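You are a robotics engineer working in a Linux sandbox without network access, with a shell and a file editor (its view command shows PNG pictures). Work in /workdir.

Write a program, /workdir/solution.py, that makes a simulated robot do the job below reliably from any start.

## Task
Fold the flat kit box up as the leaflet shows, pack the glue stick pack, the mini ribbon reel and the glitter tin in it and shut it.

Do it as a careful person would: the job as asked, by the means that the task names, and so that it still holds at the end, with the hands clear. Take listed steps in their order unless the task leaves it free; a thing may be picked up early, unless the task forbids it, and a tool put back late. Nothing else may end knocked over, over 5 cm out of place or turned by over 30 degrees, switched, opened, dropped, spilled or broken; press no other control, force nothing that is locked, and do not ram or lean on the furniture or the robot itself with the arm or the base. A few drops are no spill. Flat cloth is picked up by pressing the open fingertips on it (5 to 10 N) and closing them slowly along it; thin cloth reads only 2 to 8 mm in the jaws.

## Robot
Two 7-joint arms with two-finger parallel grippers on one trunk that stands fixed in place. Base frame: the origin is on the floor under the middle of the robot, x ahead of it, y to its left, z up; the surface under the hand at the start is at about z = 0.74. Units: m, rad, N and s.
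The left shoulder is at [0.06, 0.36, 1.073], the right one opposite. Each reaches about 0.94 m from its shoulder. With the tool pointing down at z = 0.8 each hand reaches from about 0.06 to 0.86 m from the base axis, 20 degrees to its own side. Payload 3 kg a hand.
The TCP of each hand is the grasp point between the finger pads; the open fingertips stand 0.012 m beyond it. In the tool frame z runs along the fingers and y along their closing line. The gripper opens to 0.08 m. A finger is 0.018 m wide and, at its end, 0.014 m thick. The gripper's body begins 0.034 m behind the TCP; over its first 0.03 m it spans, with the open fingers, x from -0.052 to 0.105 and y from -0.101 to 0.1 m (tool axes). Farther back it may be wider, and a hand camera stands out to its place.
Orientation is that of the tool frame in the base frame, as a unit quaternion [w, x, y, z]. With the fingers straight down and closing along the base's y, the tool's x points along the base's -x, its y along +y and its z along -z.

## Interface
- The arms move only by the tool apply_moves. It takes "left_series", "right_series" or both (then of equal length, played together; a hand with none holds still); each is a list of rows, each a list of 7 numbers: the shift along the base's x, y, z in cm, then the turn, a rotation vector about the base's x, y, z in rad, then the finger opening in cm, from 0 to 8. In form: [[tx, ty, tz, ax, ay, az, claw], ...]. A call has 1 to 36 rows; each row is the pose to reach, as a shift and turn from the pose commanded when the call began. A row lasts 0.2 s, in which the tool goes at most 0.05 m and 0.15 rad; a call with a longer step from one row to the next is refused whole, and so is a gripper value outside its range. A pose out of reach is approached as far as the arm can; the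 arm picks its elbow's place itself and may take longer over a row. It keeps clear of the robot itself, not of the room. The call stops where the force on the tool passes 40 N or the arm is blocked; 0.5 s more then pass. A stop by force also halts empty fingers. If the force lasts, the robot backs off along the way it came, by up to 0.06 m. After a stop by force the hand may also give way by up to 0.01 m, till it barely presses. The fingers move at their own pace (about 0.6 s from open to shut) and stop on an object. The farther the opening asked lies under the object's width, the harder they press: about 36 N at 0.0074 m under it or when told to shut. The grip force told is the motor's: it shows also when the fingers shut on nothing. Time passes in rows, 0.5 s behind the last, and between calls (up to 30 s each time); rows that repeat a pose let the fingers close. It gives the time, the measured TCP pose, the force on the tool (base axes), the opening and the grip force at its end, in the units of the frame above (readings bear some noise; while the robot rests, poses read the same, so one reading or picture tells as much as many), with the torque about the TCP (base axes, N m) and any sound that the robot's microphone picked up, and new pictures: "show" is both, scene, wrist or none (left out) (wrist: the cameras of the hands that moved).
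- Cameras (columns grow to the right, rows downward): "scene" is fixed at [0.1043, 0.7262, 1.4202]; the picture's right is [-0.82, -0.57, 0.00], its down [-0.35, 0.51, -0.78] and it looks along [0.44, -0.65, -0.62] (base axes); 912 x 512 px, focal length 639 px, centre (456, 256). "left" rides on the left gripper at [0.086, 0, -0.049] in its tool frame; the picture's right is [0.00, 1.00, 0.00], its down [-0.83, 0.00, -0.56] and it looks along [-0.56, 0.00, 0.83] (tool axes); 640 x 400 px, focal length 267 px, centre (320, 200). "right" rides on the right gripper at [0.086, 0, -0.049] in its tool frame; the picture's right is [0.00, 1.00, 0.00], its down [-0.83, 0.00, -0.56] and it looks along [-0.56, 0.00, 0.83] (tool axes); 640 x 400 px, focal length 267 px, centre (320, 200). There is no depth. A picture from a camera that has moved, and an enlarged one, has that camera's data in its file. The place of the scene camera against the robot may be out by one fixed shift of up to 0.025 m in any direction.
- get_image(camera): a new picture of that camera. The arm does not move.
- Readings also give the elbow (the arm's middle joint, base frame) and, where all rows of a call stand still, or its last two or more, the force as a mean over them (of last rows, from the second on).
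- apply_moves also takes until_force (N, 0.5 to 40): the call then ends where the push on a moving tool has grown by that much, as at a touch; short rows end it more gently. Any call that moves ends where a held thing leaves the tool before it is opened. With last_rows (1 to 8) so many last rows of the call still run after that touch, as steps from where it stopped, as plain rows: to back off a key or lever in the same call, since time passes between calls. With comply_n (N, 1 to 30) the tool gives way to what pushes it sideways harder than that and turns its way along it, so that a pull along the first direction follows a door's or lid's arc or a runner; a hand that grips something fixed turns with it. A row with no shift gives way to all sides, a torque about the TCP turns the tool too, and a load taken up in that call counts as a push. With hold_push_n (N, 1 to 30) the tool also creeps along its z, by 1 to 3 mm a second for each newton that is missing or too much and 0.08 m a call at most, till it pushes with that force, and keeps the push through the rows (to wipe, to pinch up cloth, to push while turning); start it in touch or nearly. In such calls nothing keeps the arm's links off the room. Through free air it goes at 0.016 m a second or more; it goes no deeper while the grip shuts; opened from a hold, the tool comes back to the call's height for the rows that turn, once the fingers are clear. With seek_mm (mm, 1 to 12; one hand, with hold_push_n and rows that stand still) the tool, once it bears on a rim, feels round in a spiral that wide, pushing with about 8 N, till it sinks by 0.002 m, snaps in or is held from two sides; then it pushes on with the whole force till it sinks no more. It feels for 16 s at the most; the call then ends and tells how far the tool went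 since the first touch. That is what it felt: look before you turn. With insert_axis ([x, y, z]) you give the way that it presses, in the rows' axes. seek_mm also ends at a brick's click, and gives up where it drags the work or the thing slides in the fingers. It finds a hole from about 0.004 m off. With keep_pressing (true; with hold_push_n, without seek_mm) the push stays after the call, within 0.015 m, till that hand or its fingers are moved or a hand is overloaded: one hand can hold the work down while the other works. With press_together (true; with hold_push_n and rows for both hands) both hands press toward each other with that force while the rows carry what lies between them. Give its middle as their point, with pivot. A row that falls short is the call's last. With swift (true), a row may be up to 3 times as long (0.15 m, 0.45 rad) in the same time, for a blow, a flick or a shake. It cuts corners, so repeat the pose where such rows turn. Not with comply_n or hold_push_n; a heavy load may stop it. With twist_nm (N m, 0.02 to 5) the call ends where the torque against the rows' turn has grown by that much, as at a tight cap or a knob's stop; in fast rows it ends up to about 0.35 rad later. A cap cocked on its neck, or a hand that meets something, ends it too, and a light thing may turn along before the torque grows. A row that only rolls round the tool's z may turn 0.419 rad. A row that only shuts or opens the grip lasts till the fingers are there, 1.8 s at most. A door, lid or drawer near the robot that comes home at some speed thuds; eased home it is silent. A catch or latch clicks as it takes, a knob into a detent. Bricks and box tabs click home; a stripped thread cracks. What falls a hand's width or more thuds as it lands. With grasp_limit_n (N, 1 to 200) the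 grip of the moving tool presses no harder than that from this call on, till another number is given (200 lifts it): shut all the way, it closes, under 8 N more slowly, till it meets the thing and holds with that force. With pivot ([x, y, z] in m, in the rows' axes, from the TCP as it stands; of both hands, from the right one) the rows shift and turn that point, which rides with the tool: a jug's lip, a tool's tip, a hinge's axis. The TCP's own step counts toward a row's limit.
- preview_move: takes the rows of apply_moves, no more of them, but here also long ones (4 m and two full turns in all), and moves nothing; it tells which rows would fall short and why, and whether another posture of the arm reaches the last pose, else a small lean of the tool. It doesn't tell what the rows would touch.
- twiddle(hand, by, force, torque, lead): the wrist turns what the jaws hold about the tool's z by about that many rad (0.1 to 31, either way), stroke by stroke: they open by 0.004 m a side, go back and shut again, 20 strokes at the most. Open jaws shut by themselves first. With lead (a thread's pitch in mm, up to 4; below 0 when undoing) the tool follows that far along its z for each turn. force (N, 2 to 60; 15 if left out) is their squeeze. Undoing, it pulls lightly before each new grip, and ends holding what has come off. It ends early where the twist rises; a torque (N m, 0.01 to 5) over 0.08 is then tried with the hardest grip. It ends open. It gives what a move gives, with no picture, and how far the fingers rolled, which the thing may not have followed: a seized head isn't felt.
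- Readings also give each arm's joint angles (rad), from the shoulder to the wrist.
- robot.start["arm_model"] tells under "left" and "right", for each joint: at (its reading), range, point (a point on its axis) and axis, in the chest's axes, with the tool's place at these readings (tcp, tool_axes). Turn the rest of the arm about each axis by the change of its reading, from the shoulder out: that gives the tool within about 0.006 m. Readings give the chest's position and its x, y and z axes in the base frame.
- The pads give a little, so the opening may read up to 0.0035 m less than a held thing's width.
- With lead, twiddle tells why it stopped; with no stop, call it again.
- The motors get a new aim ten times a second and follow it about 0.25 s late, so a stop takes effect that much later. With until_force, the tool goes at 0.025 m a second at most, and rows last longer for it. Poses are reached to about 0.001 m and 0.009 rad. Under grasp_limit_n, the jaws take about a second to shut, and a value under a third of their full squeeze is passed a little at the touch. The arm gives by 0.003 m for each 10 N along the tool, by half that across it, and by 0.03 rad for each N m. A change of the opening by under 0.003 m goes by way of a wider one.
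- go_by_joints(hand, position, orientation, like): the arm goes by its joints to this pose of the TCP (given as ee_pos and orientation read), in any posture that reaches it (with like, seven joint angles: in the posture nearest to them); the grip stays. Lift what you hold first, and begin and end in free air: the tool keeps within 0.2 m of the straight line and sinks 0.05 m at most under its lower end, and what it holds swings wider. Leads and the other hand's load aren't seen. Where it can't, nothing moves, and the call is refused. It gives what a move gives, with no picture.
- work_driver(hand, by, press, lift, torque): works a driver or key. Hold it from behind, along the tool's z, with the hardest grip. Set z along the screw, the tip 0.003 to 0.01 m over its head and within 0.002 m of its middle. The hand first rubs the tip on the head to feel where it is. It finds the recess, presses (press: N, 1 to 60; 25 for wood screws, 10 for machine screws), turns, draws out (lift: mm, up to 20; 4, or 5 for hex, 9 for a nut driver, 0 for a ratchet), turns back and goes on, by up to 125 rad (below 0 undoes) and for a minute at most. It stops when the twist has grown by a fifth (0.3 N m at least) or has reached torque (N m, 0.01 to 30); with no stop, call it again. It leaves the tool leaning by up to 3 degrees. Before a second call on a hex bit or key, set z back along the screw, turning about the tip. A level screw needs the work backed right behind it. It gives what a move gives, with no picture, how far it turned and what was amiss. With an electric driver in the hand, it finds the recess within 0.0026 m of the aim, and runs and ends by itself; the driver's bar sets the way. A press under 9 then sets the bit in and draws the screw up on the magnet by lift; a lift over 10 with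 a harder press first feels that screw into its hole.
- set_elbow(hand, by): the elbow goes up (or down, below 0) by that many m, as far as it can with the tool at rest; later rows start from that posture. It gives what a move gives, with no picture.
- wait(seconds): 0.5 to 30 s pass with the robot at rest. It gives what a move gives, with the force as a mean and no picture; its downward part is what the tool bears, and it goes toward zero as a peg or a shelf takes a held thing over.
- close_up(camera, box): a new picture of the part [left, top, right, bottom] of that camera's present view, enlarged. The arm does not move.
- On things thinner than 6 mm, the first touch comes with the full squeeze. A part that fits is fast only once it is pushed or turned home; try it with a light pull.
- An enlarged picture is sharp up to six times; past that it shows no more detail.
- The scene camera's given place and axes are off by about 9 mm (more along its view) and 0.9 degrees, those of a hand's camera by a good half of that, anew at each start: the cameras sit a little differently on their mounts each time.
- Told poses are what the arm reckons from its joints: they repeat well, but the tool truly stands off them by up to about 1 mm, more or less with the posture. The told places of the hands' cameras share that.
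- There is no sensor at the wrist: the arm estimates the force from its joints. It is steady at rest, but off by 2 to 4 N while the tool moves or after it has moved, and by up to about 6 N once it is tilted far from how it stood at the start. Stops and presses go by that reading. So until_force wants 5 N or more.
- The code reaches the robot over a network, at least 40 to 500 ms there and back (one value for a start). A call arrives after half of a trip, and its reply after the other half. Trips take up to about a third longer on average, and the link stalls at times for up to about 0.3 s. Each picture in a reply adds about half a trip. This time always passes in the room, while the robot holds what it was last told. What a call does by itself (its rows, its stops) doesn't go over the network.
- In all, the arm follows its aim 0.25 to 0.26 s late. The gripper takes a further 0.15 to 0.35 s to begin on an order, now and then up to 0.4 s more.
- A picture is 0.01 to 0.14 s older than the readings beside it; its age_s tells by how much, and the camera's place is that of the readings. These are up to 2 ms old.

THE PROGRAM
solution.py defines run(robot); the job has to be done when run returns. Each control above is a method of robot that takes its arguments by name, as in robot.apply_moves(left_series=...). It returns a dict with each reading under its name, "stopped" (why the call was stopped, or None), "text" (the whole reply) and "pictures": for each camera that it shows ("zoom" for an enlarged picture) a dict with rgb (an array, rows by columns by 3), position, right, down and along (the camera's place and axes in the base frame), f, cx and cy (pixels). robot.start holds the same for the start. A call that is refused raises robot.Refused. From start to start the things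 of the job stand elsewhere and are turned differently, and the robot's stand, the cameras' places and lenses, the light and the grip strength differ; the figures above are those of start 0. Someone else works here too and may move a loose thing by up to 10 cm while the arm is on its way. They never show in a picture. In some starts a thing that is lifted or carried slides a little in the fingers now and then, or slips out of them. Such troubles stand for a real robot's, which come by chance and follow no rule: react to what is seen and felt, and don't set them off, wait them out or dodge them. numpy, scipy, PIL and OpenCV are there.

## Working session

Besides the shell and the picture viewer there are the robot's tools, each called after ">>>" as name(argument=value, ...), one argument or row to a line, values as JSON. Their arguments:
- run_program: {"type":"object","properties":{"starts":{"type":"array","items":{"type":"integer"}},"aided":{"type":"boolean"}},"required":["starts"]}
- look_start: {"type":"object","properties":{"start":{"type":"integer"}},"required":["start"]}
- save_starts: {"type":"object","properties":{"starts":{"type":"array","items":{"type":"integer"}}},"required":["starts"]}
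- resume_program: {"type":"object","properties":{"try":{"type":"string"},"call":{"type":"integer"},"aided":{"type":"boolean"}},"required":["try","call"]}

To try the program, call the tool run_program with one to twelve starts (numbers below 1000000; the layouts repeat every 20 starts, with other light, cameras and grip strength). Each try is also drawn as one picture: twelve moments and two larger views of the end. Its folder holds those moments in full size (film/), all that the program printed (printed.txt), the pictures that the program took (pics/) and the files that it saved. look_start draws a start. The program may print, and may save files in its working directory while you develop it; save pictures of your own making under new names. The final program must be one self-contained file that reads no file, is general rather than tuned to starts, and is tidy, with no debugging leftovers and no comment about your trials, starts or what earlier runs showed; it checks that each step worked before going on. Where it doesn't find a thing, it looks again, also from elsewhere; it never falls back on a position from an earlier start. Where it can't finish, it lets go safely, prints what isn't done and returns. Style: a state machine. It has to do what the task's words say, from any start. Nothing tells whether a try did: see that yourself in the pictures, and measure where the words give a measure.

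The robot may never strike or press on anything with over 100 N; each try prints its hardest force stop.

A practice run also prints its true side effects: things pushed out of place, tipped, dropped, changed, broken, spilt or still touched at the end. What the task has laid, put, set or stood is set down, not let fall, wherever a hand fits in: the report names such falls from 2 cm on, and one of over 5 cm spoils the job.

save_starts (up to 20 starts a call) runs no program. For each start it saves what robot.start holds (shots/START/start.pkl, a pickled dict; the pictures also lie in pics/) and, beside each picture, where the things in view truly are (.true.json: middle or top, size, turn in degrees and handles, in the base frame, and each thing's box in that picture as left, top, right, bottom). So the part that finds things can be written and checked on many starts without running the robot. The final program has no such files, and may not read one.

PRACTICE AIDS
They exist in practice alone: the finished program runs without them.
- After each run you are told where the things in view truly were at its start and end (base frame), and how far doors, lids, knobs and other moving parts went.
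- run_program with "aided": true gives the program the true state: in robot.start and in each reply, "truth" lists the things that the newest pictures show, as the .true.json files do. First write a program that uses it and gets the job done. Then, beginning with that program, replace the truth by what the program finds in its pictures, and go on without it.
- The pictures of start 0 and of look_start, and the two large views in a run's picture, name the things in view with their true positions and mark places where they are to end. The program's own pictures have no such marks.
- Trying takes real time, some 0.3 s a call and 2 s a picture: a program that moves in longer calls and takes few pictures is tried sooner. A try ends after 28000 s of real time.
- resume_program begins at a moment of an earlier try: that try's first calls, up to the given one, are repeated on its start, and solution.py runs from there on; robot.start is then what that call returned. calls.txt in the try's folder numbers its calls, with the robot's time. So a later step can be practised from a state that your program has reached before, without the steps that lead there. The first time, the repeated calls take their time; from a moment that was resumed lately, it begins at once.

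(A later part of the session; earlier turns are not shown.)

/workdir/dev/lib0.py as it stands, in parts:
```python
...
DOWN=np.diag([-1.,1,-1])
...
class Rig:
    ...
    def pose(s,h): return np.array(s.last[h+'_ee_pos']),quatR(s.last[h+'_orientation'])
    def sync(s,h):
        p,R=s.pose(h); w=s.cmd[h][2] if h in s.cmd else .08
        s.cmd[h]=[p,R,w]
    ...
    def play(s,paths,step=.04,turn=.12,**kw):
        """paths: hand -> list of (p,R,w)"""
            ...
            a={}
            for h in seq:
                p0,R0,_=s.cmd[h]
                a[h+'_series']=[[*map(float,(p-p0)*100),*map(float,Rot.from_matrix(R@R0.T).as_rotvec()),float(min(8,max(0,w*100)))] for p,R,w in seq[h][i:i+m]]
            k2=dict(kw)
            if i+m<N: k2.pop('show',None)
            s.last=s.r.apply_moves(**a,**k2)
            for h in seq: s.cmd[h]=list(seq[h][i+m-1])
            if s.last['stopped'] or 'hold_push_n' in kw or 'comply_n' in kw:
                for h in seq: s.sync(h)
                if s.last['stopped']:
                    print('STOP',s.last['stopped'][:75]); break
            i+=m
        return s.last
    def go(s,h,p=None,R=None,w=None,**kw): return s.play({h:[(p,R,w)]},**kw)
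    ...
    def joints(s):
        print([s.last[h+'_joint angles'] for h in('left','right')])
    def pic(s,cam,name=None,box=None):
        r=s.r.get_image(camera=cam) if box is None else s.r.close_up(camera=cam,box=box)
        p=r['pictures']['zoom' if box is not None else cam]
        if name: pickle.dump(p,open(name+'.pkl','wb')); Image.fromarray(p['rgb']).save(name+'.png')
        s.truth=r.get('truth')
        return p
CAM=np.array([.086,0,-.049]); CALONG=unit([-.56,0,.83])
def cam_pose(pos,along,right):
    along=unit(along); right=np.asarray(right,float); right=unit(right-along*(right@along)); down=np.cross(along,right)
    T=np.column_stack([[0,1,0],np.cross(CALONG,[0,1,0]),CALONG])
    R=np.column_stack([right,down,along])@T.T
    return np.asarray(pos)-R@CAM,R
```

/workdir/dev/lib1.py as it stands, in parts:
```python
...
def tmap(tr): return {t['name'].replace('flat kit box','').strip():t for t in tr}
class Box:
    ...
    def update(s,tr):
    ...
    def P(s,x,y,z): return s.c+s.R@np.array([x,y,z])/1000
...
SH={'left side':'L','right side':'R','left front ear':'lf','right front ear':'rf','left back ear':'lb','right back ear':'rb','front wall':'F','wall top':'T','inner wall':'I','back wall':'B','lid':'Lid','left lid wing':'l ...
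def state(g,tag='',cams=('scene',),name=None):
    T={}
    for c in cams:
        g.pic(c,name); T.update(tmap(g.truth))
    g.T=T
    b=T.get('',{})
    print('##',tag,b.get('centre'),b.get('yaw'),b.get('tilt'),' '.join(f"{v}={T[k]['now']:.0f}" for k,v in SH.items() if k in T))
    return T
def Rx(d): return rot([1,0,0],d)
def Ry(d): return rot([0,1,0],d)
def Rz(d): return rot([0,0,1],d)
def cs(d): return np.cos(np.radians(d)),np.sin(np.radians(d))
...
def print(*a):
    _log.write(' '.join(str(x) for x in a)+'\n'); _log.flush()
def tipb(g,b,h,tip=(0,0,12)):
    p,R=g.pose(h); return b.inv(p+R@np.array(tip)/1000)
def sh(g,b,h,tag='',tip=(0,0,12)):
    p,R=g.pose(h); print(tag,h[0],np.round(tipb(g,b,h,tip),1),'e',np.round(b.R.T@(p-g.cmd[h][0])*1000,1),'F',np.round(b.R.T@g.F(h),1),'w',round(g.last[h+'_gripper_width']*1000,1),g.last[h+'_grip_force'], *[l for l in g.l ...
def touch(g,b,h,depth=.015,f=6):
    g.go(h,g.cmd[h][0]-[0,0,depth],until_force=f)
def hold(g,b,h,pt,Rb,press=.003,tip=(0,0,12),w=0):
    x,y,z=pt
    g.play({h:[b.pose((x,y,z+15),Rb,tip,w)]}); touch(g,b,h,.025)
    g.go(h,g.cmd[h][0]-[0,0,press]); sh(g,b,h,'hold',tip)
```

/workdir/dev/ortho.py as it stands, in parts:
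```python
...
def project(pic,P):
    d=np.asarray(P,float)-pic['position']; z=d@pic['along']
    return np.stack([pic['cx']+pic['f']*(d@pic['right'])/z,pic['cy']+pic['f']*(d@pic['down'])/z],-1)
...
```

```bash
cd /workdir/dev; cat >> lib1.py <<'EOF'
def proj(pic,P):
    d=np.asarray(P,float)-pic['position']; z=d@pic['along']
    return np.stack([pic['cx']+pic['f']*(d@pic['right'])/z,pic['cy']+pic['f']*(d@pic['down'])/z],-1)
_sheet=[]
def look(g,cam,P,half,tag='',flip=False):
    if cam=='scene': pic=g.r.start['pictures']['scene']
    else:
        p,R=g.pose(cam); pic=dict(position=p+R@CAM,along=R@CALONG,right=R[:,1],down=R@np.cross(CALONG,[0,1,0]),f=267,cx=320,cy=200)
    u=proj(pic,P); k=half*pic['f']/np.linalg.norm(P-pic['position'])
    W,H=2*pic['cx'],2*pic['cy']
    bx=[max(0,u[0]-k),max(0,u[1]-k*H/W),min(W,u[0]+k),min(H,u[1]+k*H/W)]
    im=g.pic(cam,None,[int(v) for v in bx])['rgb']
    im=cv2.resize(im[::-1,::-1].copy() if flip else im,(512,int(512*H/W) if cam=='scene' else 320),interpolation=cv2.INTER_AREA)
    im=np.vstack([im,np.zeros((320-im.shape[0],512,3),np.uint8)]); cv2.putText(im,str(tag),(5,20),0,.6,(255,255,0),2)
    _sheet.append(im); L=_sheet+[im*0]*(-len(_sheet)%3)
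    Image.fromarray(np.vstack([np.hstack(L[i:i+3]) for i in range(0,len(L),3)])).save('sheet.png')
    T=tmap(g.truth); g.T=T; b=T.get('',{})
    print('##',tag,b.get('centre'),b.get('yaw'),b.get('tilt'),' '.join(f"{v}={T[k]['now']:.0f}" for k,v in SH.items() if k in T))
EOF
cat > p3.py <<'EOF'
def run(robot):
    g=Rig(robot); b=Box(robot.start['truth'])
    Rl=Rx(0)@Rz(-90)@DOWN
    tip=(0,40,12)
    R=Ry(-2.0)@Rl
    cp=cam_pose(b.P(-100,-260,70),b.P(-100,0,10)-b.P(-100,-260,70),[-1,0,0])
    if cp[1][2,2]>0: cp=cam_pose(b.P(-100,-260,70),b.P(-100,0,10)-b.P(-100,-260,70),[1,0,0])
    cp=cam_pose(b.P(-100,-260,130),b.P(-100,0,10)-b.P(-100,-260,130),[-1,0,0]); print(cp)
    g.play({'right':[cp],'left':[b.pose((-55,0,200),R,tip,w=80)]})
    L=lambda t: look(g,'right',b.P(-100,0,15),.07,t,True)
    g.play({'left':[b.pose((-55,0,12),R,tip)]})
    touch(g,b,'left'); sh(g,b,'left','table',tip); z0=tipb(g,b,'left',tip)[2]
    g.play({'left':[b.pose((-55,0,z0-6),R,tip)]}); sh(g,b,'left','press',tip)
    g.go('left',w=0,grasp_limit_n=10); sh(g,b,'left','shut',tip); L('shut')
    for a in (0,2,5,10,15,20,25):
        w=g.last['left_gripper_width']*1000; tip=(0,w/2,12); x=tipb(g,b,'left',tip)[0]
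        g.play({'left':[b.pose((x,0,z0-6+14*cs(a)[1]),Ry(a)@Rl,tip)]}); sh(g,b,'left',a,tip); L(a)
    g.go('left',g.cmd['left'][0]+[0,0,.005],w=0.08); sh(g,b,'left','open',tip)
    g.go('left',g.cmd['left'][0]+[-.02,0,.08]); L('rel')
EOF
cat lib0.py lib1.py p3.py > ../solution.py
```

```text
(no output)
```

>>> run_program(
  starts=[1],
  aided=true,
)

```text
start 1: the program ran to its end; ended at 26 s after 23 calls; force stops 2, the hardest at 41 N; side effects: none; picture: runs/008_start1/film.png
truly, at the start (base frame, m): flat kit box middle [0.463, 0.198, 0.741], turned -1.0 degrees; glue stick pack middle [0.617, -0.156, 0.752], turned 163.0 degrees; flat kit box inside top [0.463, 0.2, 0.743], turned -1.0 degrees; mini ribbon reel middle [0.581, -0.303, 0.753], turned 174.0 degrees; glitter tin middle [0.567, -0.217, 0.753], turned 149.0 degrees; box leaflet middle [0.797, 0.219, 0.873], turned -96.0 degrees; order tray middle [0.59, -0.226, 0.746], turned 159.0 degrees; flat kit box right side middle [0.572, 0.197, 0.741], turned to 0.0 degrees (shut 90.0, open 0.0); flat kit box right back ear middle [0.572, 0.301, 0.741], turned to 0.0 degrees (shut 90.0, open 0.0); flat kit box right front ear middle [0.57, 0.091, 0.741], turned to -0.0 degrees (shut 90.0, open 0.0); flat kit box back wall middle [0.464, 0.303, 0.741], turned to -0.0 degrees (shut 90.0, open 0.0); flat kit box front wall middle [0.461, 0.094, 0.741], turned to -0.0 degrees (shut 90.0, open 0.0); flat kit box right lid wing middle [0.564, 0.404, 0.741], turned to 0.0 degrees (shut 90.0, open 0.0); flat kit box wall top middle [0.461, 0.068, 0.741], turned to -0.0 degrees (shut 90.0, open 0.0); flat kit box inner wall middle [0.461, 0.043, 0.741], turned to -0.0 degrees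 (shut 90.0, open 0.0); purple t-shirt middle [0.832, -0.255, 0.776], its own corners (two of the hem, then the upper outer ends) [[0.832, -0.175, 0.742], [0.843, -0.248, 0.742], [0.74, -0.302, 0.741], [0.915, -0.2, 0.741]], the middle of its top edge [0.819, -0.337, 0.745], 19% lying open
truly, at the end (base frame, m): flat kit box middle [0.455, 0.196, 0.741], turned -1.0 degrees; glue stick pack middle [0.617, -0.156, 0.752], turned 163.0 degrees; flat kit box inside top [0.455, 0.198, 0.743], turned -1.0 degrees; mini ribbon reel middle [0.581, -0.303, 0.753], turned 174.0 degrees; glitter tin middle [0.567, -0.217, 0.753], turned 149.0 degrees; flat kit box left side middle [0.346, 0.199, 0.742], turned to 1.1 degrees (shut 90.0, open 0.0); flat kit box left front ear middle [0.343, 0.092, 0.742], turned to 0.7 degrees (shut 90.0, open 0.0); flat kit box left back ear middle [0.349, 0.303, 0.742], turned to 0.8 degrees (shut 90.0, open 0.0); flat kit box inner wall middle [0.451, 0.041, 0.742], turned to -0.0 degrees (shut 90.0, open 0.0); flat kit box wall top middle [0.452, 0.066, 0.742], turned to 0.0 degrees (shut 90.0, open 0.0); flat kit box front wall middle [0.452, 0.092, 0.742], turned to 0.6 degrees (shut 90.0, open 0.0); flat kit box back wall middle [0.458, 0.301, 0.742], turned to 0.1 degrees (shut 90.0, open 0.0); flat kit box right side middle [0.564, 0.193, 0.742], turned to 0.1 degrees (shut 90.0, open 0.0); flat kit box left lid wing middle [0.361, 0.405, 0.742], turned to 0.1 degrees (shut 90.0, open 0.0); flat kit box right front ear middle [0.561, 0.087, 0.742], turned to 0.4 degrees (shut 90.0, open 0.0); flat kit box lid middle [0.46, 0.399, 0.742], turned to -0.1 degrees (shut 90.0, open 0.0)
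truly, parts that move: flat kit box right side turns from 90 (shut) to 0 (open) degrees: 0 at the start, 0 to 0.2 on the way, 0.1 at the end; flat kit box right back ear turns from 90 (shut) to 0 (open) degrees: 0 at the start, 0 to 0.4 on the way, 0.4 at the end; flat kit box right front ear turns from 90 (shut) to 0 (open) degrees: -0 at the start, -0 to 0.4 on the way, 0.4 at the end; flat kit box back wall turns from 90 (shut) to 0 (open) degrees: -0 at the start, -0 to 0.1 on the way, 0.1 at the end; flat kit box front wall turns from 90 (shut) to 0 (open) degrees: -0 at the start, -0 to 0.7 on the way, 0.6 at the end; flat kit box right lid wing turns from 90 (shut) to 0 (open) degrees: 0 at the start, 0 to 0 on the way, 0 at the end; flat kit box wall top turns from 90 (shut) to 0 (open) degrees: -0 at the start, -0 to -0 on the way, 0 at the end; flat kit box inner wall turns from 90 (shut) to 0 (open) degrees: -0 at the start, -0 to -0 on the way, -0 at the end
```

```bash
cd /workdir; cat $(dev/last)log.txt; cp $(dev/last)sheet.png pics/a.png
```

```text
(array([0.3608, 0.0383, 0.8727]), array([[-0.0047, -1.    ,  0.007 ],
       [-0.8552,  0.0077,  0.5182],
       [-0.5183, -0.0035, -0.8552]]))
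STOP stopped in row 1 (left hand): the force on the tool changed by as much as w
table l [-55.2   0.3   3.5] e [0. 0. 0.] F [ 0.9 -1.8 -0.2] w 80.0 0.0
press l [-55.2   0.2   3.1] e [-0.1  0.3  5.8] F [-3.   2.9 18.5] w 80.0 0.0
STOP stopped in row 1 (left hand): the force on the tool passed its limit at 40 
shut l [-55.1  -0.2   3.3] e [0. 0. 0.] F [0.6 0.4 2.9] w 74.2 0.1
## shut [0.462, 0.198, 0.741] -1.0 0 L=0 R=0 lf=0 lb=0 rb=0 F=0 T=-0 I=-0 B=0 Lid=-0 lw=0
0 l [-56.8  -0.7   2.9] e [ 0.9 -0.6  4.6] F [-3.7 -2.  11.7] w 74.1 9.7
## 0 [0.462, 0.197, 0.741] -1.0 0 L=0 R=0 lf=0 lb=0 rb=0 F=0 T=-0 I=-0 B=0 Lid=-0 lw=0
2 l [-55.8  -1.    3.2] e [ 0.8 -0.9  4.6] F [-5.1 -0.1 12.8] w 72.7 11.0
## 2 [0.464, 0.197, 0.741] -1.0 0 L=2 R=0 lf=0 lb=0 rb=0 F=0 T=-0 I=-0 B=0 Lid=-0 lw=0
5 l [-53.3  -0.6   3. ] e [ 2.9 -0.6  3.6] F [ 1.5 -0.4  8.9] w 58.0 0.1
## 5 [0.459, 0.197, 0.741] -1.0 0 L=1 R=0 lf=0 lb=0 rb=0 F=0 T=-0 I=-0 B=0 Lid=-0 lw=0
10 l [-58.1  -0.6   2.7] e [ 2.4 -0.7  2.5] F [ 0.4 -0.9  8.1] w 31.2 0.0
## 10 [0.45, 0.197, 0.741] -2.0 0 L=1 R=0 lf=0 rf=0 lb=0 rb=0 F=0 T=0 I=0 B=0 lw=0
15 l [-70.    0.6   2.3] e [1.2 0.7 1.1] F [ 1.7 -1.8  4.3] w 0.0 14.9
## 15 [0.441, 0.197, 0.741] -2.0 0 L=1 R=0 lf=0 rf=0 lb=0 rb=0 F=0 T=0 I=0 B=0 lw=0
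20 l [-85.1   0.2   6.1] e [-0.1  0.2  3.9] F [-4.5 -1.5 14.9] w 0.0 15.0
## 20 [0.441, 0.196, 0.741] -2.0 0 L=1 R=0 lf=0 rf=0 lb=0 rb=0 F=0 T=0 I=0 B=0 lw=0
25 l [-84.4   0.1   7.5] e [0.7 0.1 4.1] F [-2.7  0.2 13.1] w 0.0 14.6
## 25 [0.441, 0.196, 0.741] -2.0 0 L=1 R=0 lf=0 rf=0 lb=0 rb=0 F=0 T=0 I=0 B=0 lw=0
STOP stopped in row 1 (left hand): the force on the tool passed its limit at 41 
open l [-84.3  -0.1  15.8] e [0. 0. 0.] F [ 1.1 -2.2 -0.1] w 32.8 0.0
## rel [0.455, 0.196, 0.741] -1.0 0 L=1 R=0 lf=1 rf=0 lb=1 F=1 T=0 I=-0 B=0 Lid=-0 lw=0
```

View /workdir/pics/a.png

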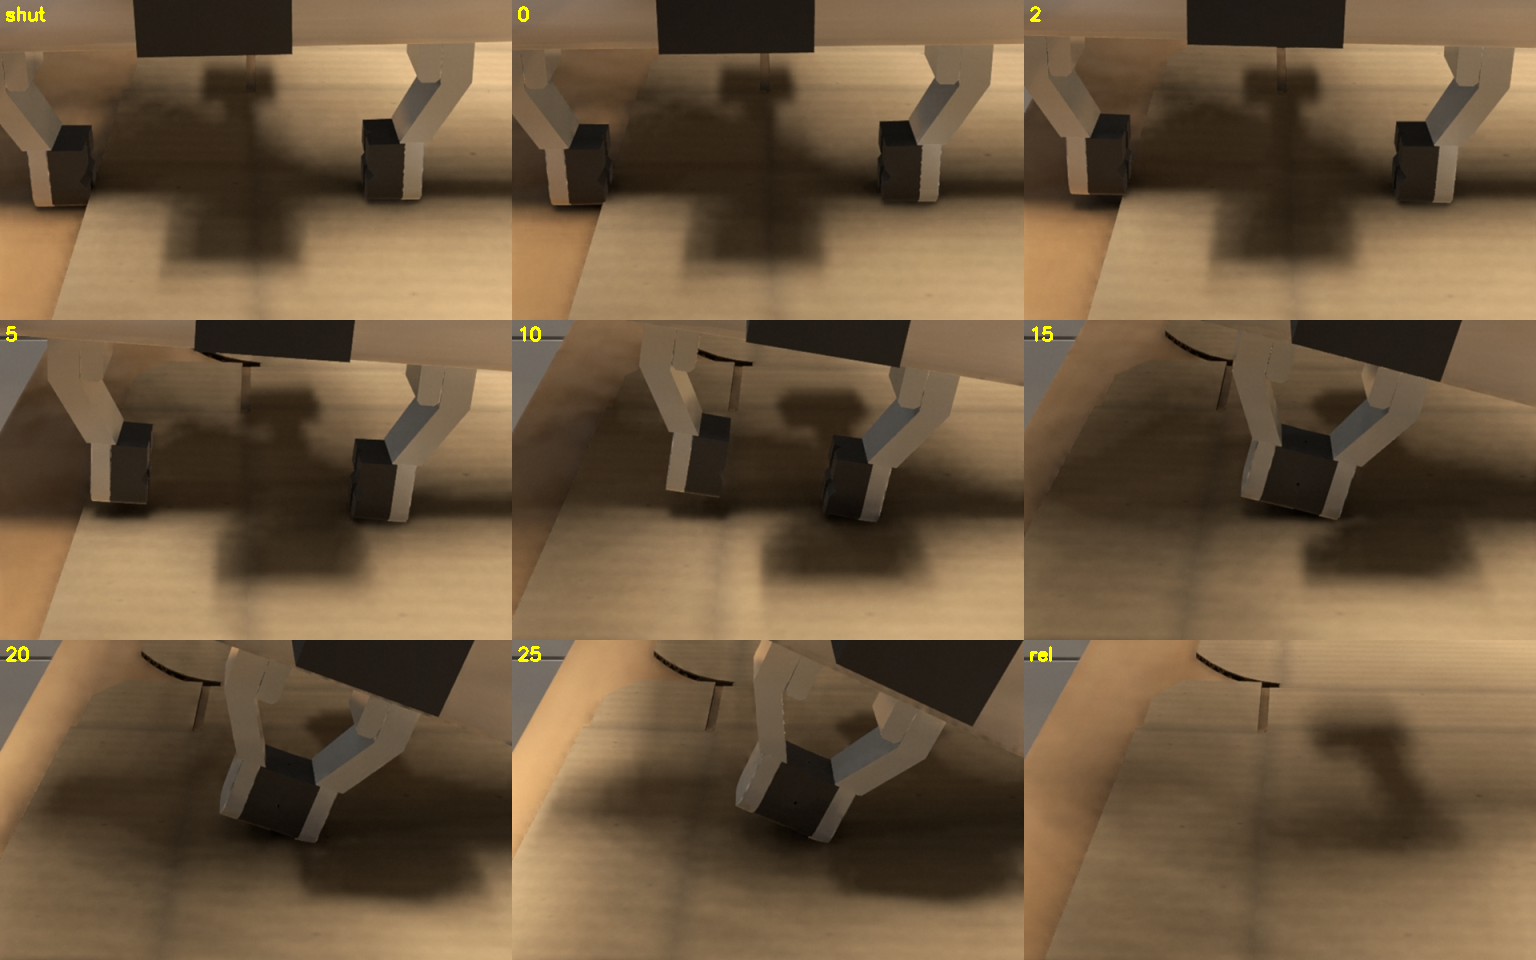

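```bash
cd /workdir/dev; cat > p3.py <<'EOF'
def run(robot):
    g=Rig(robot); b=Box(robot.start['truth'])
    Rl=Rx(0)@Rz(-90)@DOWN
    tip=(0,-40,12)
    R=Ry(-3.0)@Rl
    Rr=Ry(10)@Rx(20)@Rz(90)@DOWN
    g.play({'left':[b.pose((-137,100,200),R,tip,w=80)],'right':[b.pose((60,-120,200),Rr,w=0)]})
    g.play({'right':[b.pose((60,-30,50),Rr,w=0)]})
    hold(g,b,'right',(60,-30,8),Rr,.007)
    L=lambda t: look(g,'left',b.P(-125,Y,10),.05,t,True)
    for Y,push in((30,2),(30,4),(30,7)):
        L('b'); 
        g.pic('scene'); b.update(g.truth)
        g.play({'left':[b.pose((-137,Y,40),R,tip),b.pose((-137,Y,8),R,tip)]})
        touch(g,b,'left'); sh(g,b,'left','table',tip); z0=tipb(g,b,'left',tip)[2]
        g.play({'left':[b.pose((-137,Y,z0+.3),R,tip)]})
        g.play({'left':[b.pose((-131.5+push,Y,z0+.3),R,tip)]}); sh(g,b,'left','push',tip); sh(g,b,'right'); L('push')
        g.play({'left':[b.pose((-86.5-(45-push)*cs(a)[0],Y,z0+.3+(45-push)*cs(a)[1]),R,tip) for a in(3,6,10,15,20)]}); sh(g,b,'left','20',tip); L('20')
        g.play({'left':[b.pose((-150,Y,40),R,tip)]})
EOF
cat lib0.py lib1.py p3.py > ../solution.py
```

```text
(no output)
```

>>> run_program(
  starts=[1],
  aided=true,
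)

```text
start 1: the program ran to its end; ended at 39 s after 35 calls; force stops 0; side effects: kit box is still touched; picture: runs/009_start1/film.png
truly, at the start (base frame, m): flat kit box middle [0.463, 0.198, 0.741], turned -1.0 degrees; glue stick pack middle [0.617, -0.156, 0.752], turned 163.0 degrees; flat kit box inside top [0.463, 0.2, 0.743], turned -1.0 degrees; mini ribbon reel middle [0.581, -0.303, 0.753], turned 174.0 degrees; glitter tin middle [0.567, -0.217, 0.753], turned 149.0 degrees; box leaflet middle [0.797, 0.219, 0.873], turned -96.0 degrees; order tray middle [0.59, -0.226, 0.746], turned 159.0 degrees; flat kit box right side middle [0.572, 0.197, 0.741], turned to 0.0 degrees (shut 90.0, open 0.0); flat kit box right back ear middle [0.572, 0.301, 0.741], turned to 0.0 degrees (shut 90.0, open 0.0); flat kit box right front ear middle [0.57, 0.091, 0.741], turned to -0.0 degrees (shut 90.0, open 0.0); flat kit box back wall middle [0.464, 0.303, 0.741], turned to -0.0 degrees (shut 90.0, open 0.0); flat kit box front wall middle [0.461, 0.094, 0.741], turned to -0.0 degrees (shut 90.0, open 0.0); flat kit box right lid wing middle [0.564, 0.404, 0.741], turned to 0.0 degrees (shut 90.0, open 0.0); flat kit box wall top middle [0.461, 0.068, 0.741], turned to -0.0 degrees (shut 90.0, open 0.0); flat kit box inner wall middle [0.461, 0.043, 0.741], turned to -0.0 degrees (shut 90.0, open 0.0); purple t-shirt middle [0.832, -0.255, 0.776], its own corners (two of the hem, then the upper outer ends) [[0.832, -0.175, 0.742], [0.843, -0.248, 0.742], [0.74, -0.302, 0.741], [0.915, -0.2, 0.741]], the middle of its top edge [0.819, -0.337, 0.745], 19% lying open
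truly, at the end (base frame, m): flat kit box middle [0.475, 0.2, 0.742], turned -2.0 degrees; glue stick pack middle [0.617, -0.156, 0.752], turned 163.0 degrees; flat kit box inside top [0.475, 0.202, 0.743], turned -2.0 degrees; mini ribbon reel middle [0.581, -0.303, 0.753], turned 174.0 degrees; flat kit box left side middle [0.365, 0.204, 0.742], turned to -0.0 degrees (shut 90.0, open 0.0); flat kit box right side middle [0.584, 0.197, 0.742], turned to 0.1 degrees (shut 90.0, open 0.0); flat kit box front wall middle [0.471, 0.096, 0.742], turned to 0.0 degrees (shut 90.0, open 0.0); flat kit box left back ear middle [0.369, 0.307, 0.742], turned to 0.1 degrees (shut 90.0, open 0.0); flat kit box right front ear middle [0.58, 0.09, 0.742], turned to 0.1 degrees (shut 90.0, open 0.0); flat kit box back wall middle [0.478, 0.304, 0.742], turned to -0.0 degrees (shut 90.0, open 0.0); flat kit box right back ear middle [0.587, 0.3, 0.742], turned to 0.0 degrees (shut 90.0, open 0.0); flat kit box left lid wing middle [0.382, 0.409, 0.742], turned to -0.0 degrees (shut 90.0, open 0.0); flat kit box lid middle [0.481, 0.403, 0.742], turned to 0.0 degrees (shut 90.0, open 0.0); flat kit box right lid wing middle [0.58, 0.403, 0.742], turned to 0.0 degrees (shut 90.0, open 0.0); box leaflet middle [0.797, 0.219, 0.873], turned -96.0 degrees; flat kit box lid flap middle [0.484, 0.498, 0.742], turned to -0.0 degrees (shut 90.0, open 0.0)
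truly, parts that move: flat kit box right side turns from 90 (shut) to 0 (open) degrees: 0 at the start, 0 to 0.1 on the way, 0.1 at the end; flat kit box right back ear turns from 90 (shut) to 0 (open) degrees: 0 at the start, 0 to 0 on the way, 0 at the end; flat kit box right front ear turns from 90 (shut) to 0 (open) degrees: -0 at the start, -0 to 0.1 on the way, 0.1 at the end; flat kit box back wall turns from 90 (shut) to 0 (open) degrees: -0 at the start, -0 to -0 on the way, -0 at the end; flat kit box front wall turns from 90 (shut) to 0 (open) degrees: -0 at the start, -0 to -0 on the way, 0 at the end; flat kit box right lid wing turns from 90 (shut) to 0 (open) degrees: 0 at the start, 0 to 0 on the way, 0 at the end; flat kit box wall top turns from 90 (shut) to 0 (open) degrees: -0 at the start, -0 to -0 on the way, -0 at the end; flat kit box inner wall turns from 90 (shut) to 0 (open) degrees: -0 at the start, -0 to -0 on the way, -0 at the end
```

```bash
cd /workdir; cat $(dev/last)log.txt; cp $(dev/last)sheet.png pics/a.png
```

```text
STOP stopped in row 1 (right hand): the force on the tool changed by as much as 
hold r [ 61.  -30.1   7.5] e [-0.   0.2  5.5] F [-2.9 -1.3 12.2] w 0.0 30.5
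## b [0.463, 0.199, 0.741] -1.0 0 L=-0 R=0 lf=0 rf=0 lb=0 rb=0 F=0 T=-0 I=-0 B=0 lw=-0
STOP stopped in row 1 (left hand): the force on the tool changed by as much as w
table l [-136.7   30.     0.8] e [0. 0. 0.] F [-2.   0.5  0.7] w 80.0 0.1
push l [-130.2   30.     1.2] e [-0.6 -0.1 -0. ] F [-2.6 -1.  -1.5] w 80.0 0.1
 r [ 61.3 -30.3   8.4] e [0.3 0.1 6.4] F [-0.5 -1.6  4.4] w 0.0 30.5
## push [0.463, 0.199, 0.741] -1.0 0 L=-0 R=0 rf=0 lb=0 rb=0 F=0 T=-0 I=-0 B=0 Lid=-0 lw=-0 rw=0
20 l [-127.8   30.    16.1] e [-0.9 -0.1  0.3] F [ 0.  -2.3 -1.8] w 80.0 0.0
## 20 [0.463, 0.199, 0.741] -1.0 0 L=-0 R=0 rf=0 lb=0 rb=0 F=0 T=-0 I=-0 B=0 Lid=-0 lw=-0 rw=0
## b [0.463, 0.199, 0.741] -1.0 0 L=-0 R=0 rf=0 lb=0 rb=0 F=0 T=-0 I=-0 B=-0 Lid=0 lw=-0 rw=0
STOP stopped in row 1 (left hand): the force on the tool changed by as much as w
table l [-137.6   29.8    1.1] e [0. 0. 0.] F [ 1.1 -1.6  0.3] w 80.0 0.7
push l [-128.2   30.3    1.2] e [-0.7  0.  -0.3] F [-2.3 -0.  -1.4] w 80.0 0.0
 r [ 60.7 -30.3   8.8] e [ 0.2 -0.1  6.8] F [-0.1 -0.3  2.4] w 0.0 30.2
## push [0.466, 0.199, 0.742] -1.0 0 L=-0 R=0 rf=0 lb=0 rb=0 F=0 T=-0 I=-0 B=-0 Lid=0 lw=-0
20 l [-124.7   30.1   15.4] e [ 0.3 -0.1  0. ] F [ 1.5 -0.6 -2.1] w 80.0 0.1
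## 20 [0.466, 0.2, 0.742] -1.0 0 L=-0 R=0 rf=0 lb=0 rb=0 F=0 T=-0 I=-0 B=0 Lid=-0 lw=-0
## b [0.467, 0.2, 0.742] -1.0 0 L=-0 R=0 rf=0 lb=0 rb=0 F=0 T=-0 I=-0 B=-0 Lid=-0 lw=-0
STOP stopped in row 1 (left hand): the force on the tool changed by as much as w
table l [-137.6   29.6    1.2] e [0. 0. 0.] F [-0.4 -2.1  1.5] w 80.0 0.0
push l [-124.5   30.6    1.4] e [-0.   0.7  0.1] F [-1.2 -2.2  0.4] w 80.0 0.1
 r [ 56.9 -31.4   9.3] e [-0.2 -0.2  7.3] F [-0.9 -0.8  1.7] w 0.0 30.1
## push [0.474, 0.2, 0.742] -2.0 0 L=-0 R=0 rf=0 lb=0 rb=0 F=0 T=-0 I=-0 B=-0 Lid=-0 lw=-0
20 l [-121.3   30.3   13.7] e [ 0.8  0.4 -0.4] F [-1.3 -2.8  0.7] w 80.0 0.1
## 20 [0.474, 0.2, 0.742] -2.0 0 L=-0 R=0 rf=0 lb=0 rb=0 F=0 T=-0 I=-0 B=-0 Lid=0 lw=-0
```

```bash
cd /workdir; ls $(dev/last)film $(dev/last)pics | head -60 | tr '\n' ' '; python3 -c "
from PIL import Image
import glob
im=Image.open(glob.glob('runs/009_start1/film.png')[0]); print(im.size)
print(Image.open(sorted(glob.glob('runs/009_start1/film/*'))[6]).size)"; cp $(ls runs/009_start1/film/06*) pics/a.png
```

```text
/workdir/runs/009_start1/film: 00_0s.png 01_6s.png 02_6s.png 03_10s.png 04_15s.png 05_20s.png 06_20s.png 07_27s.png 08_30s.png 09_37s.png 10_37s.png 11_39s.png  /workdir/runs/009_start1/pics: 000_left.json 000_left.png 000_right.json 000_right.png 000_scene.json 000_scene.png 007_zoom.json 007_zoom.png 008_scene.json 008_scene.png 014_zoom.json 014_zoom.png 016_zoom.json 016_zoom.png 018_zoom.json 018_zoom.png 019_scene.json 019_scene.png 024_zoom.json 024_zoom.png 027_zoom.json 027_zoom.png 029_zoom.json 029_zoom.png 030_scene.json 030_scene.png 035_zoom.json 035_zoom.png 038_zoom.json 038_zoom.png (1280, 1000)
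(640, 400)
```

View /workdir/runs/009_start1/film.png

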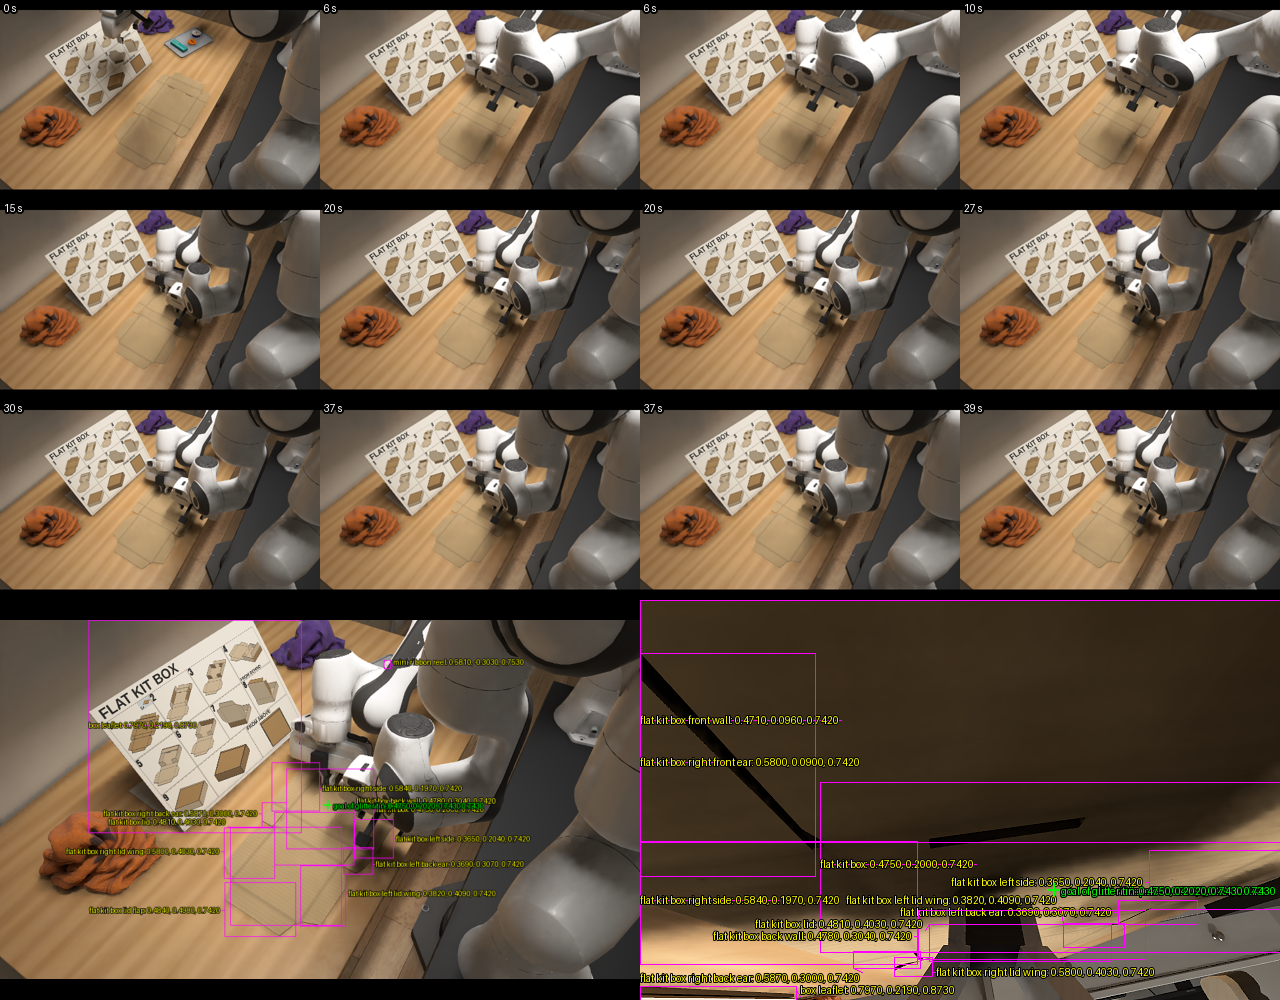

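```bash
cd /workdir/dev; cat >> lib1.py <<'EOF'
def hold(g,b,h,pt,Rb,f=20,tip=(0,0,12),w=0,n=6):
    x,y,z=pt
    g.play({h:[b.pose((x,y,z+10),Rb,tip,w)]}); touch(g,b,h,.025)
    g.play({h:[(None,)]*n},hold_push_n=f,keep_pressing=True); sh(g,b,h,'hold',tip)
EOF
cat > p3.py <<'EOF'
def run(robot):
    g=Rig(robot); b=Box(robot.start['truth'])
    Rl=Rx(0)@Rz(-90)@DOWN
    tip=(0,-40,12)
    R=Ry(-3.0)@Rl
    Rr=Ry(15)@Rz(180)@DOWN
    Rr=Ry(15)@Rz(179)@DOWN
    g.play({'left':[b.pose((-137,100,200),R,tip,w=80)],'right':[b.pose((70,-180,200),Rr,w=0)]}); g.joints()
    g.play({'right':[b.pose((70,0,50),Rr,w=0)]})
    hold(g,b,'right',(70,0,6),Rr,20); print(g.last['text'].split('\n')[-2:])
    L=lambda t: look(g,'left',b.P(-125,Y,10),.05,t,True)
    for Y,push in((0,2),(0,4),(0,7)):
        g.pic('scene'); b.update(g.truth)
        g.play({'left':[b.pose((-137,Y,40),R,tip),b.pose((-137,Y,8),R,tip)]}); sh(g,b,'right')
        touch(g,b,'left'); sh(g,b,'left','table',tip); z0=tipb(g,b,'left',tip)[2]; sh(g,b,'right')
        g.play({'left':[b.pose((-137,Y,z0+.3),R,tip)]})
        g.play({'left':[b.pose((-131.5+push,Y,z0+.3),R,tip)]}); sh(g,b,'left','push',tip); sh(g,b,'right'); L('push')
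        g.play({'left':[b.pose((-86.5-(45-push)*cs(a)[0],Y,z0+.3+(45-push)*cs(a)[1]),R,tip) for a in(3,6,10,15,20)]}); sh(g,b,'left','20',tip); L('20')
        g.play({'left':[b.pose((-150,Y,40),R,tip)]}); L('rel')
EOF
cat lib0.py lib1.py p3.py > ../solution.py
```

```text
(no output)
```

>>> run_program(
  starts=[1],
  aided=true,
)

```text
start 1: the program ran to its end; ended at 44 s after 36 calls; force stops 0; side effects: kit box is still touched; picture: runs/010_start1/film.png
truly, at the start (base frame, m): flat kit box middle [0.463, 0.198, 0.741], turned -1.0 degrees; glue stick pack middle [0.617, -0.156, 0.752], turned 163.0 degrees; flat kit box inside top [0.463, 0.2, 0.743], turned -1.0 degrees; mini ribbon reel middle [0.581, -0.303, 0.753], turned 174.0 degrees; glitter tin middle [0.567, -0.217, 0.753], turned 149.0 degrees; box leaflet middle [0.797, 0.219, 0.873], turned -96.0 degrees; order tray middle [0.59, -0.226, 0.746], turned 159.0 degrees; flat kit box right side middle [0.572, 0.197, 0.741], turned to 0.0 degrees (shut 90.0, open 0.0); flat kit box right back ear middle [0.572, 0.301, 0.741], turned to 0.0 degrees (shut 90.0, open 0.0); flat kit box right front ear middle [0.57, 0.091, 0.741], turned to -0.0 degrees (shut 90.0, open 0.0); flat kit box back wall middle [0.464, 0.303, 0.741], turned to -0.0 degrees (shut 90.0, open 0.0); flat kit box front wall middle [0.461, 0.094, 0.741], turned to -0.0 degrees (shut 90.0, open 0.0); flat kit box right lid wing middle [0.564, 0.404, 0.741], turned to 0.0 degrees (shut 90.0, open 0.0); flat kit box wall top middle [0.461, 0.068, 0.741], turned to -0.0 degrees (shut 90.0, open 0.0); flat kit box inner wall middle [0.461, 0.043, 0.741], turned to -0.0 degrees (shut 90.0, open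 0.0); purple t-shirt middle [0.832, -0.255, 0.776], its own corners (two of the hem, then the upper outer ends) [[0.832, -0.175, 0.742], [0.843, -0.248, 0.742], [0.74, -0.302, 0.741], [0.915, -0.2, 0.741]], the middle of its top edge [0.819, -0.337, 0.745], 19% lying open
truly, at the end (base frame, m): flat kit box middle [0.463, 0.2, 0.741], turned -1.0 degrees; glue stick pack middle [0.617, -0.156, 0.752], turned 163.0 degrees; flat kit box inside top [0.463, 0.201, 0.743], turned -1.0 degrees; flat kit box right side middle [0.572, 0.199, 0.741], turned to 0.1 degrees (shut 90.0, open 0.0); flat kit box right back ear middle [0.573, 0.302, 0.742], turned to 0.1 degrees (shut 90.0, open 0.0); flat kit box right front ear middle [0.571, 0.092, 0.742], turned to 0.0 degrees (shut 90.0, open 0.0); flat kit box front wall middle [0.462, 0.095, 0.742], turned to 0.0 degrees (shut 90.0, open 0.0); flat kit box back wall middle [0.464, 0.304, 0.741], turned to 0.1 degrees (shut 90.0, open 0.0); flat kit box wall top middle [0.462, 0.07, 0.742], turned to -0.0 degrees (shut 90.0, open 0.0); flat kit box inner wall middle [0.462, 0.044, 0.742], turned to -0.0 degrees (shut 90.0, open 0.0); flat kit box left side middle [0.354, 0.201, 0.742], turned to -0.0 degrees (shut 90.0, open 0.0); flat kit box left back ear middle [0.355, 0.304, 0.742], turned to 0.0 degrees (shut 90.0, open 0.0); flat kit box right lid wing middle [0.564, 0.405, 0.741], turned to 0.0 degrees (shut 90.0, open 0.0); flat kit box left front ear middle [0.353, 0.094, 0.742], turned to -0.0 degrees (shut 90.0, open 0.0); flat kit box lid middle [0.465, 0.403, 0.742], turned to -0.1 degrees (shut 90.0, open 0.0); flat kit box left lid wing middle [0.366, 0.407, 0.742], turned to -0.0 degrees (shut 90.0,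 open 0.0)
truly, parts that move: flat kit box right side turns from 90 (shut) to 0 (open) degrees: 0 at the start, 0 to 0.1 on the way, 0.1 at the end; flat kit box right back ear turns from 90 (shut) to 0 (open) degrees: 0 at the start, 0 to 0.1 on the way, 0.1 at the end; flat kit box right front ear turns from 90 (shut) to 0 (open) degrees: -0 at the start, -0 to -0 on the way, 0 at the end; flat kit box back wall turns from 90 (shut) to 0 (open) degrees: -0 at the start, -0 to 0.1 on the way, 0.1 at the end; flat kit box front wall turns from 90 (shut) to 0 (open) degrees: -0 at the start, -0 to -0 on the way, 0 at the end; flat kit box right lid wing turns from 90 (shut) to 0 (open) degrees: 0 at the start, 0 to 0 on the way, 0 at the end; flat kit box wall top turns from 90 (shut) to 0 (open) degrees: -0 at the start, -0 to -0 on the way, -0 at the end; flat kit box inner wall turns from 90 (shut) to 0 (open) degrees: -0 at the start, -0 to -0 on the way, -0 at the end
```

```bash
cd /workdir; cat $(dev/last)log.txt; cp $(dev/last)sheet.png pics/a.png
```

```text
[[0.251, -0.595, -0.063, 2.986, -0.073, 0.7, -1.326], [0.321, 0.438, 0.349, 1.782, 0.014, 1.152, -2.468]]
STOP stopped in row 1 (right hand): the force on the tool changed by as much as 
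hold r [70.5  0.5  5.9] e [0. 0. 0.] F [-1.9 -4.7 20.6] w 0.0 30.5
['chest position: [-0.0002, -0.0001, 1.0731]', 'chest axes: [[1.0, 0.0, 0.0004], [0.0, 1.0, 0.0002], [-0.0004, -0.0002, 1.0]]']
 r [70.1 -0.3  5.9] e [-0.   0.1  0. ] F [-3.6 -5.8 21.3] w 0.0 30.4
table l [-137.9   61.1  124. ] e [ -0.9  61.1 131. ] F [ 0.1 -1.2  0.3] w 80.0 0.1
 r [70.1 -0.2  5.9] e [-0.   0.2  0. ] F [-2.5 -6.5 20.3] w 0.0 30.2
push l [-129.3   60.4  254.8] e [  0.2  60.4 130.5] F [-0.6 -0.8 -0.8] w 80.0 0.1
 r [70.2 -0.1  5.9] e [0.1 0.3 0. ] F [-4.1 -5.2 20.5] w 0.0 30.3
## push [0.463, 0.199, 0.741] -1.0 0 L=-0 R=0 rf=0 lb=0 rb=0 F=0 T=-0 I=-0 B=0 Lid=-0 rw=0
20 l [-126.7   61.   269.6] e [  0.2  61.  130.6] F [ 0.7 -0.8 -0.5] w 80.0 0.1
## 20 [0.463, 0.199, 0.741] -1.0 0 L=-0 R=0 rf=0 lb=0 rb=0 F=0 T=-0 I=-0 B=0 Lid=-0 rw=0
## rel [0.463, 0.199, 0.741] -1.0 0 L=-0 R=0 rf=0 lb=0 rb=0 F=0 T=-0 I=-0 B=0 Lid=-0 lw=-0 rw=0
 r [69.9 -0.1  5.9] e [0.1 0.4 0. ] F [-1.5 -4.2 20.4] w 0.0 30.3
table l [-136.6   60.7  123.9] e [  0.4  60.7 130.8] F [ 0.  -0.5 -0.3] w 80.0 0.1
 r [69.9  0.   5.9] e [0.1 0.5 0. ] F [-2.  -4.3 21.4] w 0.0 29.8
push l [-127.1   61.5  254.3] e [  0.4  61.5 130.1] F [-0.2 -0.1  1. ] w 80.0 0.0
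 r [69.9  0.   5.9] e [0.1 0.5 0. ] F [-1.  -3.6 21.5] w 0.0 30.0
## push [0.463, 0.2, 0.741] -1.0 0 L=-0 R=0 lf=-0 rf=0 lb=0 rb=0 F=0 T=-0 I=-0 B=0 rw=0
20 l [-124.9   60.4  268.5] e [  0.2  60.4 130.3] F [ 0.  -0.3 -0.2] w 80.0 0.2
## 20 [0.463, 0.2, 0.741] -1.0 0 L=-0 R=0 lf=-0 rf=0 lb=0 rb=0 F=0 T=-0 I=-0 B=0 rw=0
## rel [0.463, 0.2, 0.741] -1.0 0 L=-0 R=0 lf=-0 rf=0 lb=0 rb=0 F=0 T=-0 I=-0 B=0 rw=0
 r [69.9 -0.   5.9] e [0.1 0.6 0. ] F [-1.9 -3.2 21.5] w 0.0 30.0
table l [-137.4   60.5  123.3] e [ -0.4  60.4 130.3] F [-1.3 -2.2  0.5] w 80.0 0.0
 r [69.9 -0.   5.9] e [0.1 0.6 0. ] F [-2.2 -3.9 20.7] w 0.0 30.2
push l [-124.2   61.   253.7] e [  0.3  61.  130. ] F [-1.4 -1.   0.8] w 80.0 0.0
 r [69.9  0.1  5.9] e [0.1 0.7 0. ] F [-2.  -3.3 21. ] w 0.0 30.4
## push [0.463, 0.2, 0.741] -1.0 0 L=-0 R=0 lf=-0 rf=0 lb=0 rb=0 F=0 T=-0 I=-0 B=0 rw=0
20 l [-122.    60.3  267.1] e [  0.3  60.3 130.5] F [-0.8 -0.6  0.3] w 80.0 0.0
## 20 [0.463, 0.2, 0.741] -1.0 0 L=-0 R=0 lf=-0 rf=0 lb=0 rb=0 F=0 T=-0 I=-0 B=0 rw=0
## rel [0.463, 0.2, 0.741] -1.0 0 L=-0 R=0 lf=-0 rf=0 lb=0 rb=0 F=0 T=-0 I=-0 B=0 rw=0
```

```bash
cd /workdir/dev; python3 - <<'EOF'
s=open('lib0.py').read()
s=s.replace("""            if s.last['stopped'] or 'hold_push_n' in kw or 'comply_n' in kw:
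                for h in seq: s.sync(h)
                if s.last['stopped']:
                    print('STOP',s.last['stopped'][:75]); break
""","""            notes=[l for l in s.last['text'].split('\\n') if not l.startswith(('time','left_','right_','chest','left joints allow','right joints allow'))]
            s.notes=notes
            if notes and 'changed by as much' not in notes[0]: print('NOTE',[n[:220] for n in notes])
            short=any('short' in n for n in notes)
            if s.last['stopped'] or short or 'hold_push_n' in kw or 'comply_n' in kw:
                for h in seq: s.sync(h)
                if s.last['stopped'] or short: break
""")
open('lib0.py','w').write(s)
EOF
cat > p3.py <<'EOF'
def pv(g,h,pose):
    p0,R0,w=g.cmd[h]; p,R,_=pose
    r=g.r.preview_move(**{h+'_series':[[*map(float,(p-p0)*100),*map(float,Rot.from_matrix(R@R0.T).as_rotvec()),w*100]]})
    print('PV',r['text'], [k for k in r])
def run(robot):
    g=Rig(robot); b=Box(robot.start['truth'])
    Rl=Rx(0)@Rz(-90)@DOWN
    tip=(0,-40,12)
    R=Ry(-3.0)@Rl
    Rr=Ry(15)@Rz(179)@DOWN
    g.play({'left':[b.pose((-137,100,200),R,tip,w=80)],'right':[b.pose((70,-180,200),Rr,w=0)]}); g.joints()
    pv(g,'left',b.pose((-137,0,8),R,tip))
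    pv(g,'left',b.pose((-177,100,8),R,tip))
    g.play({'right':[b.pose((70,0,20),Rr,w=0)]})
    pv(g,'left',b.pose((-137,0,8),R,tip))
    g.play({'left':[b.pose((-137,0,40),R,tip),b.pose((-137,0,8),R,tip)]}); sh(g,b,'left','',tip); g.joints()
    g.pic('scene','s')
EOF
cat lib0.py lib1.py p3.py > ../solution.py
```

```text
(no output)
```

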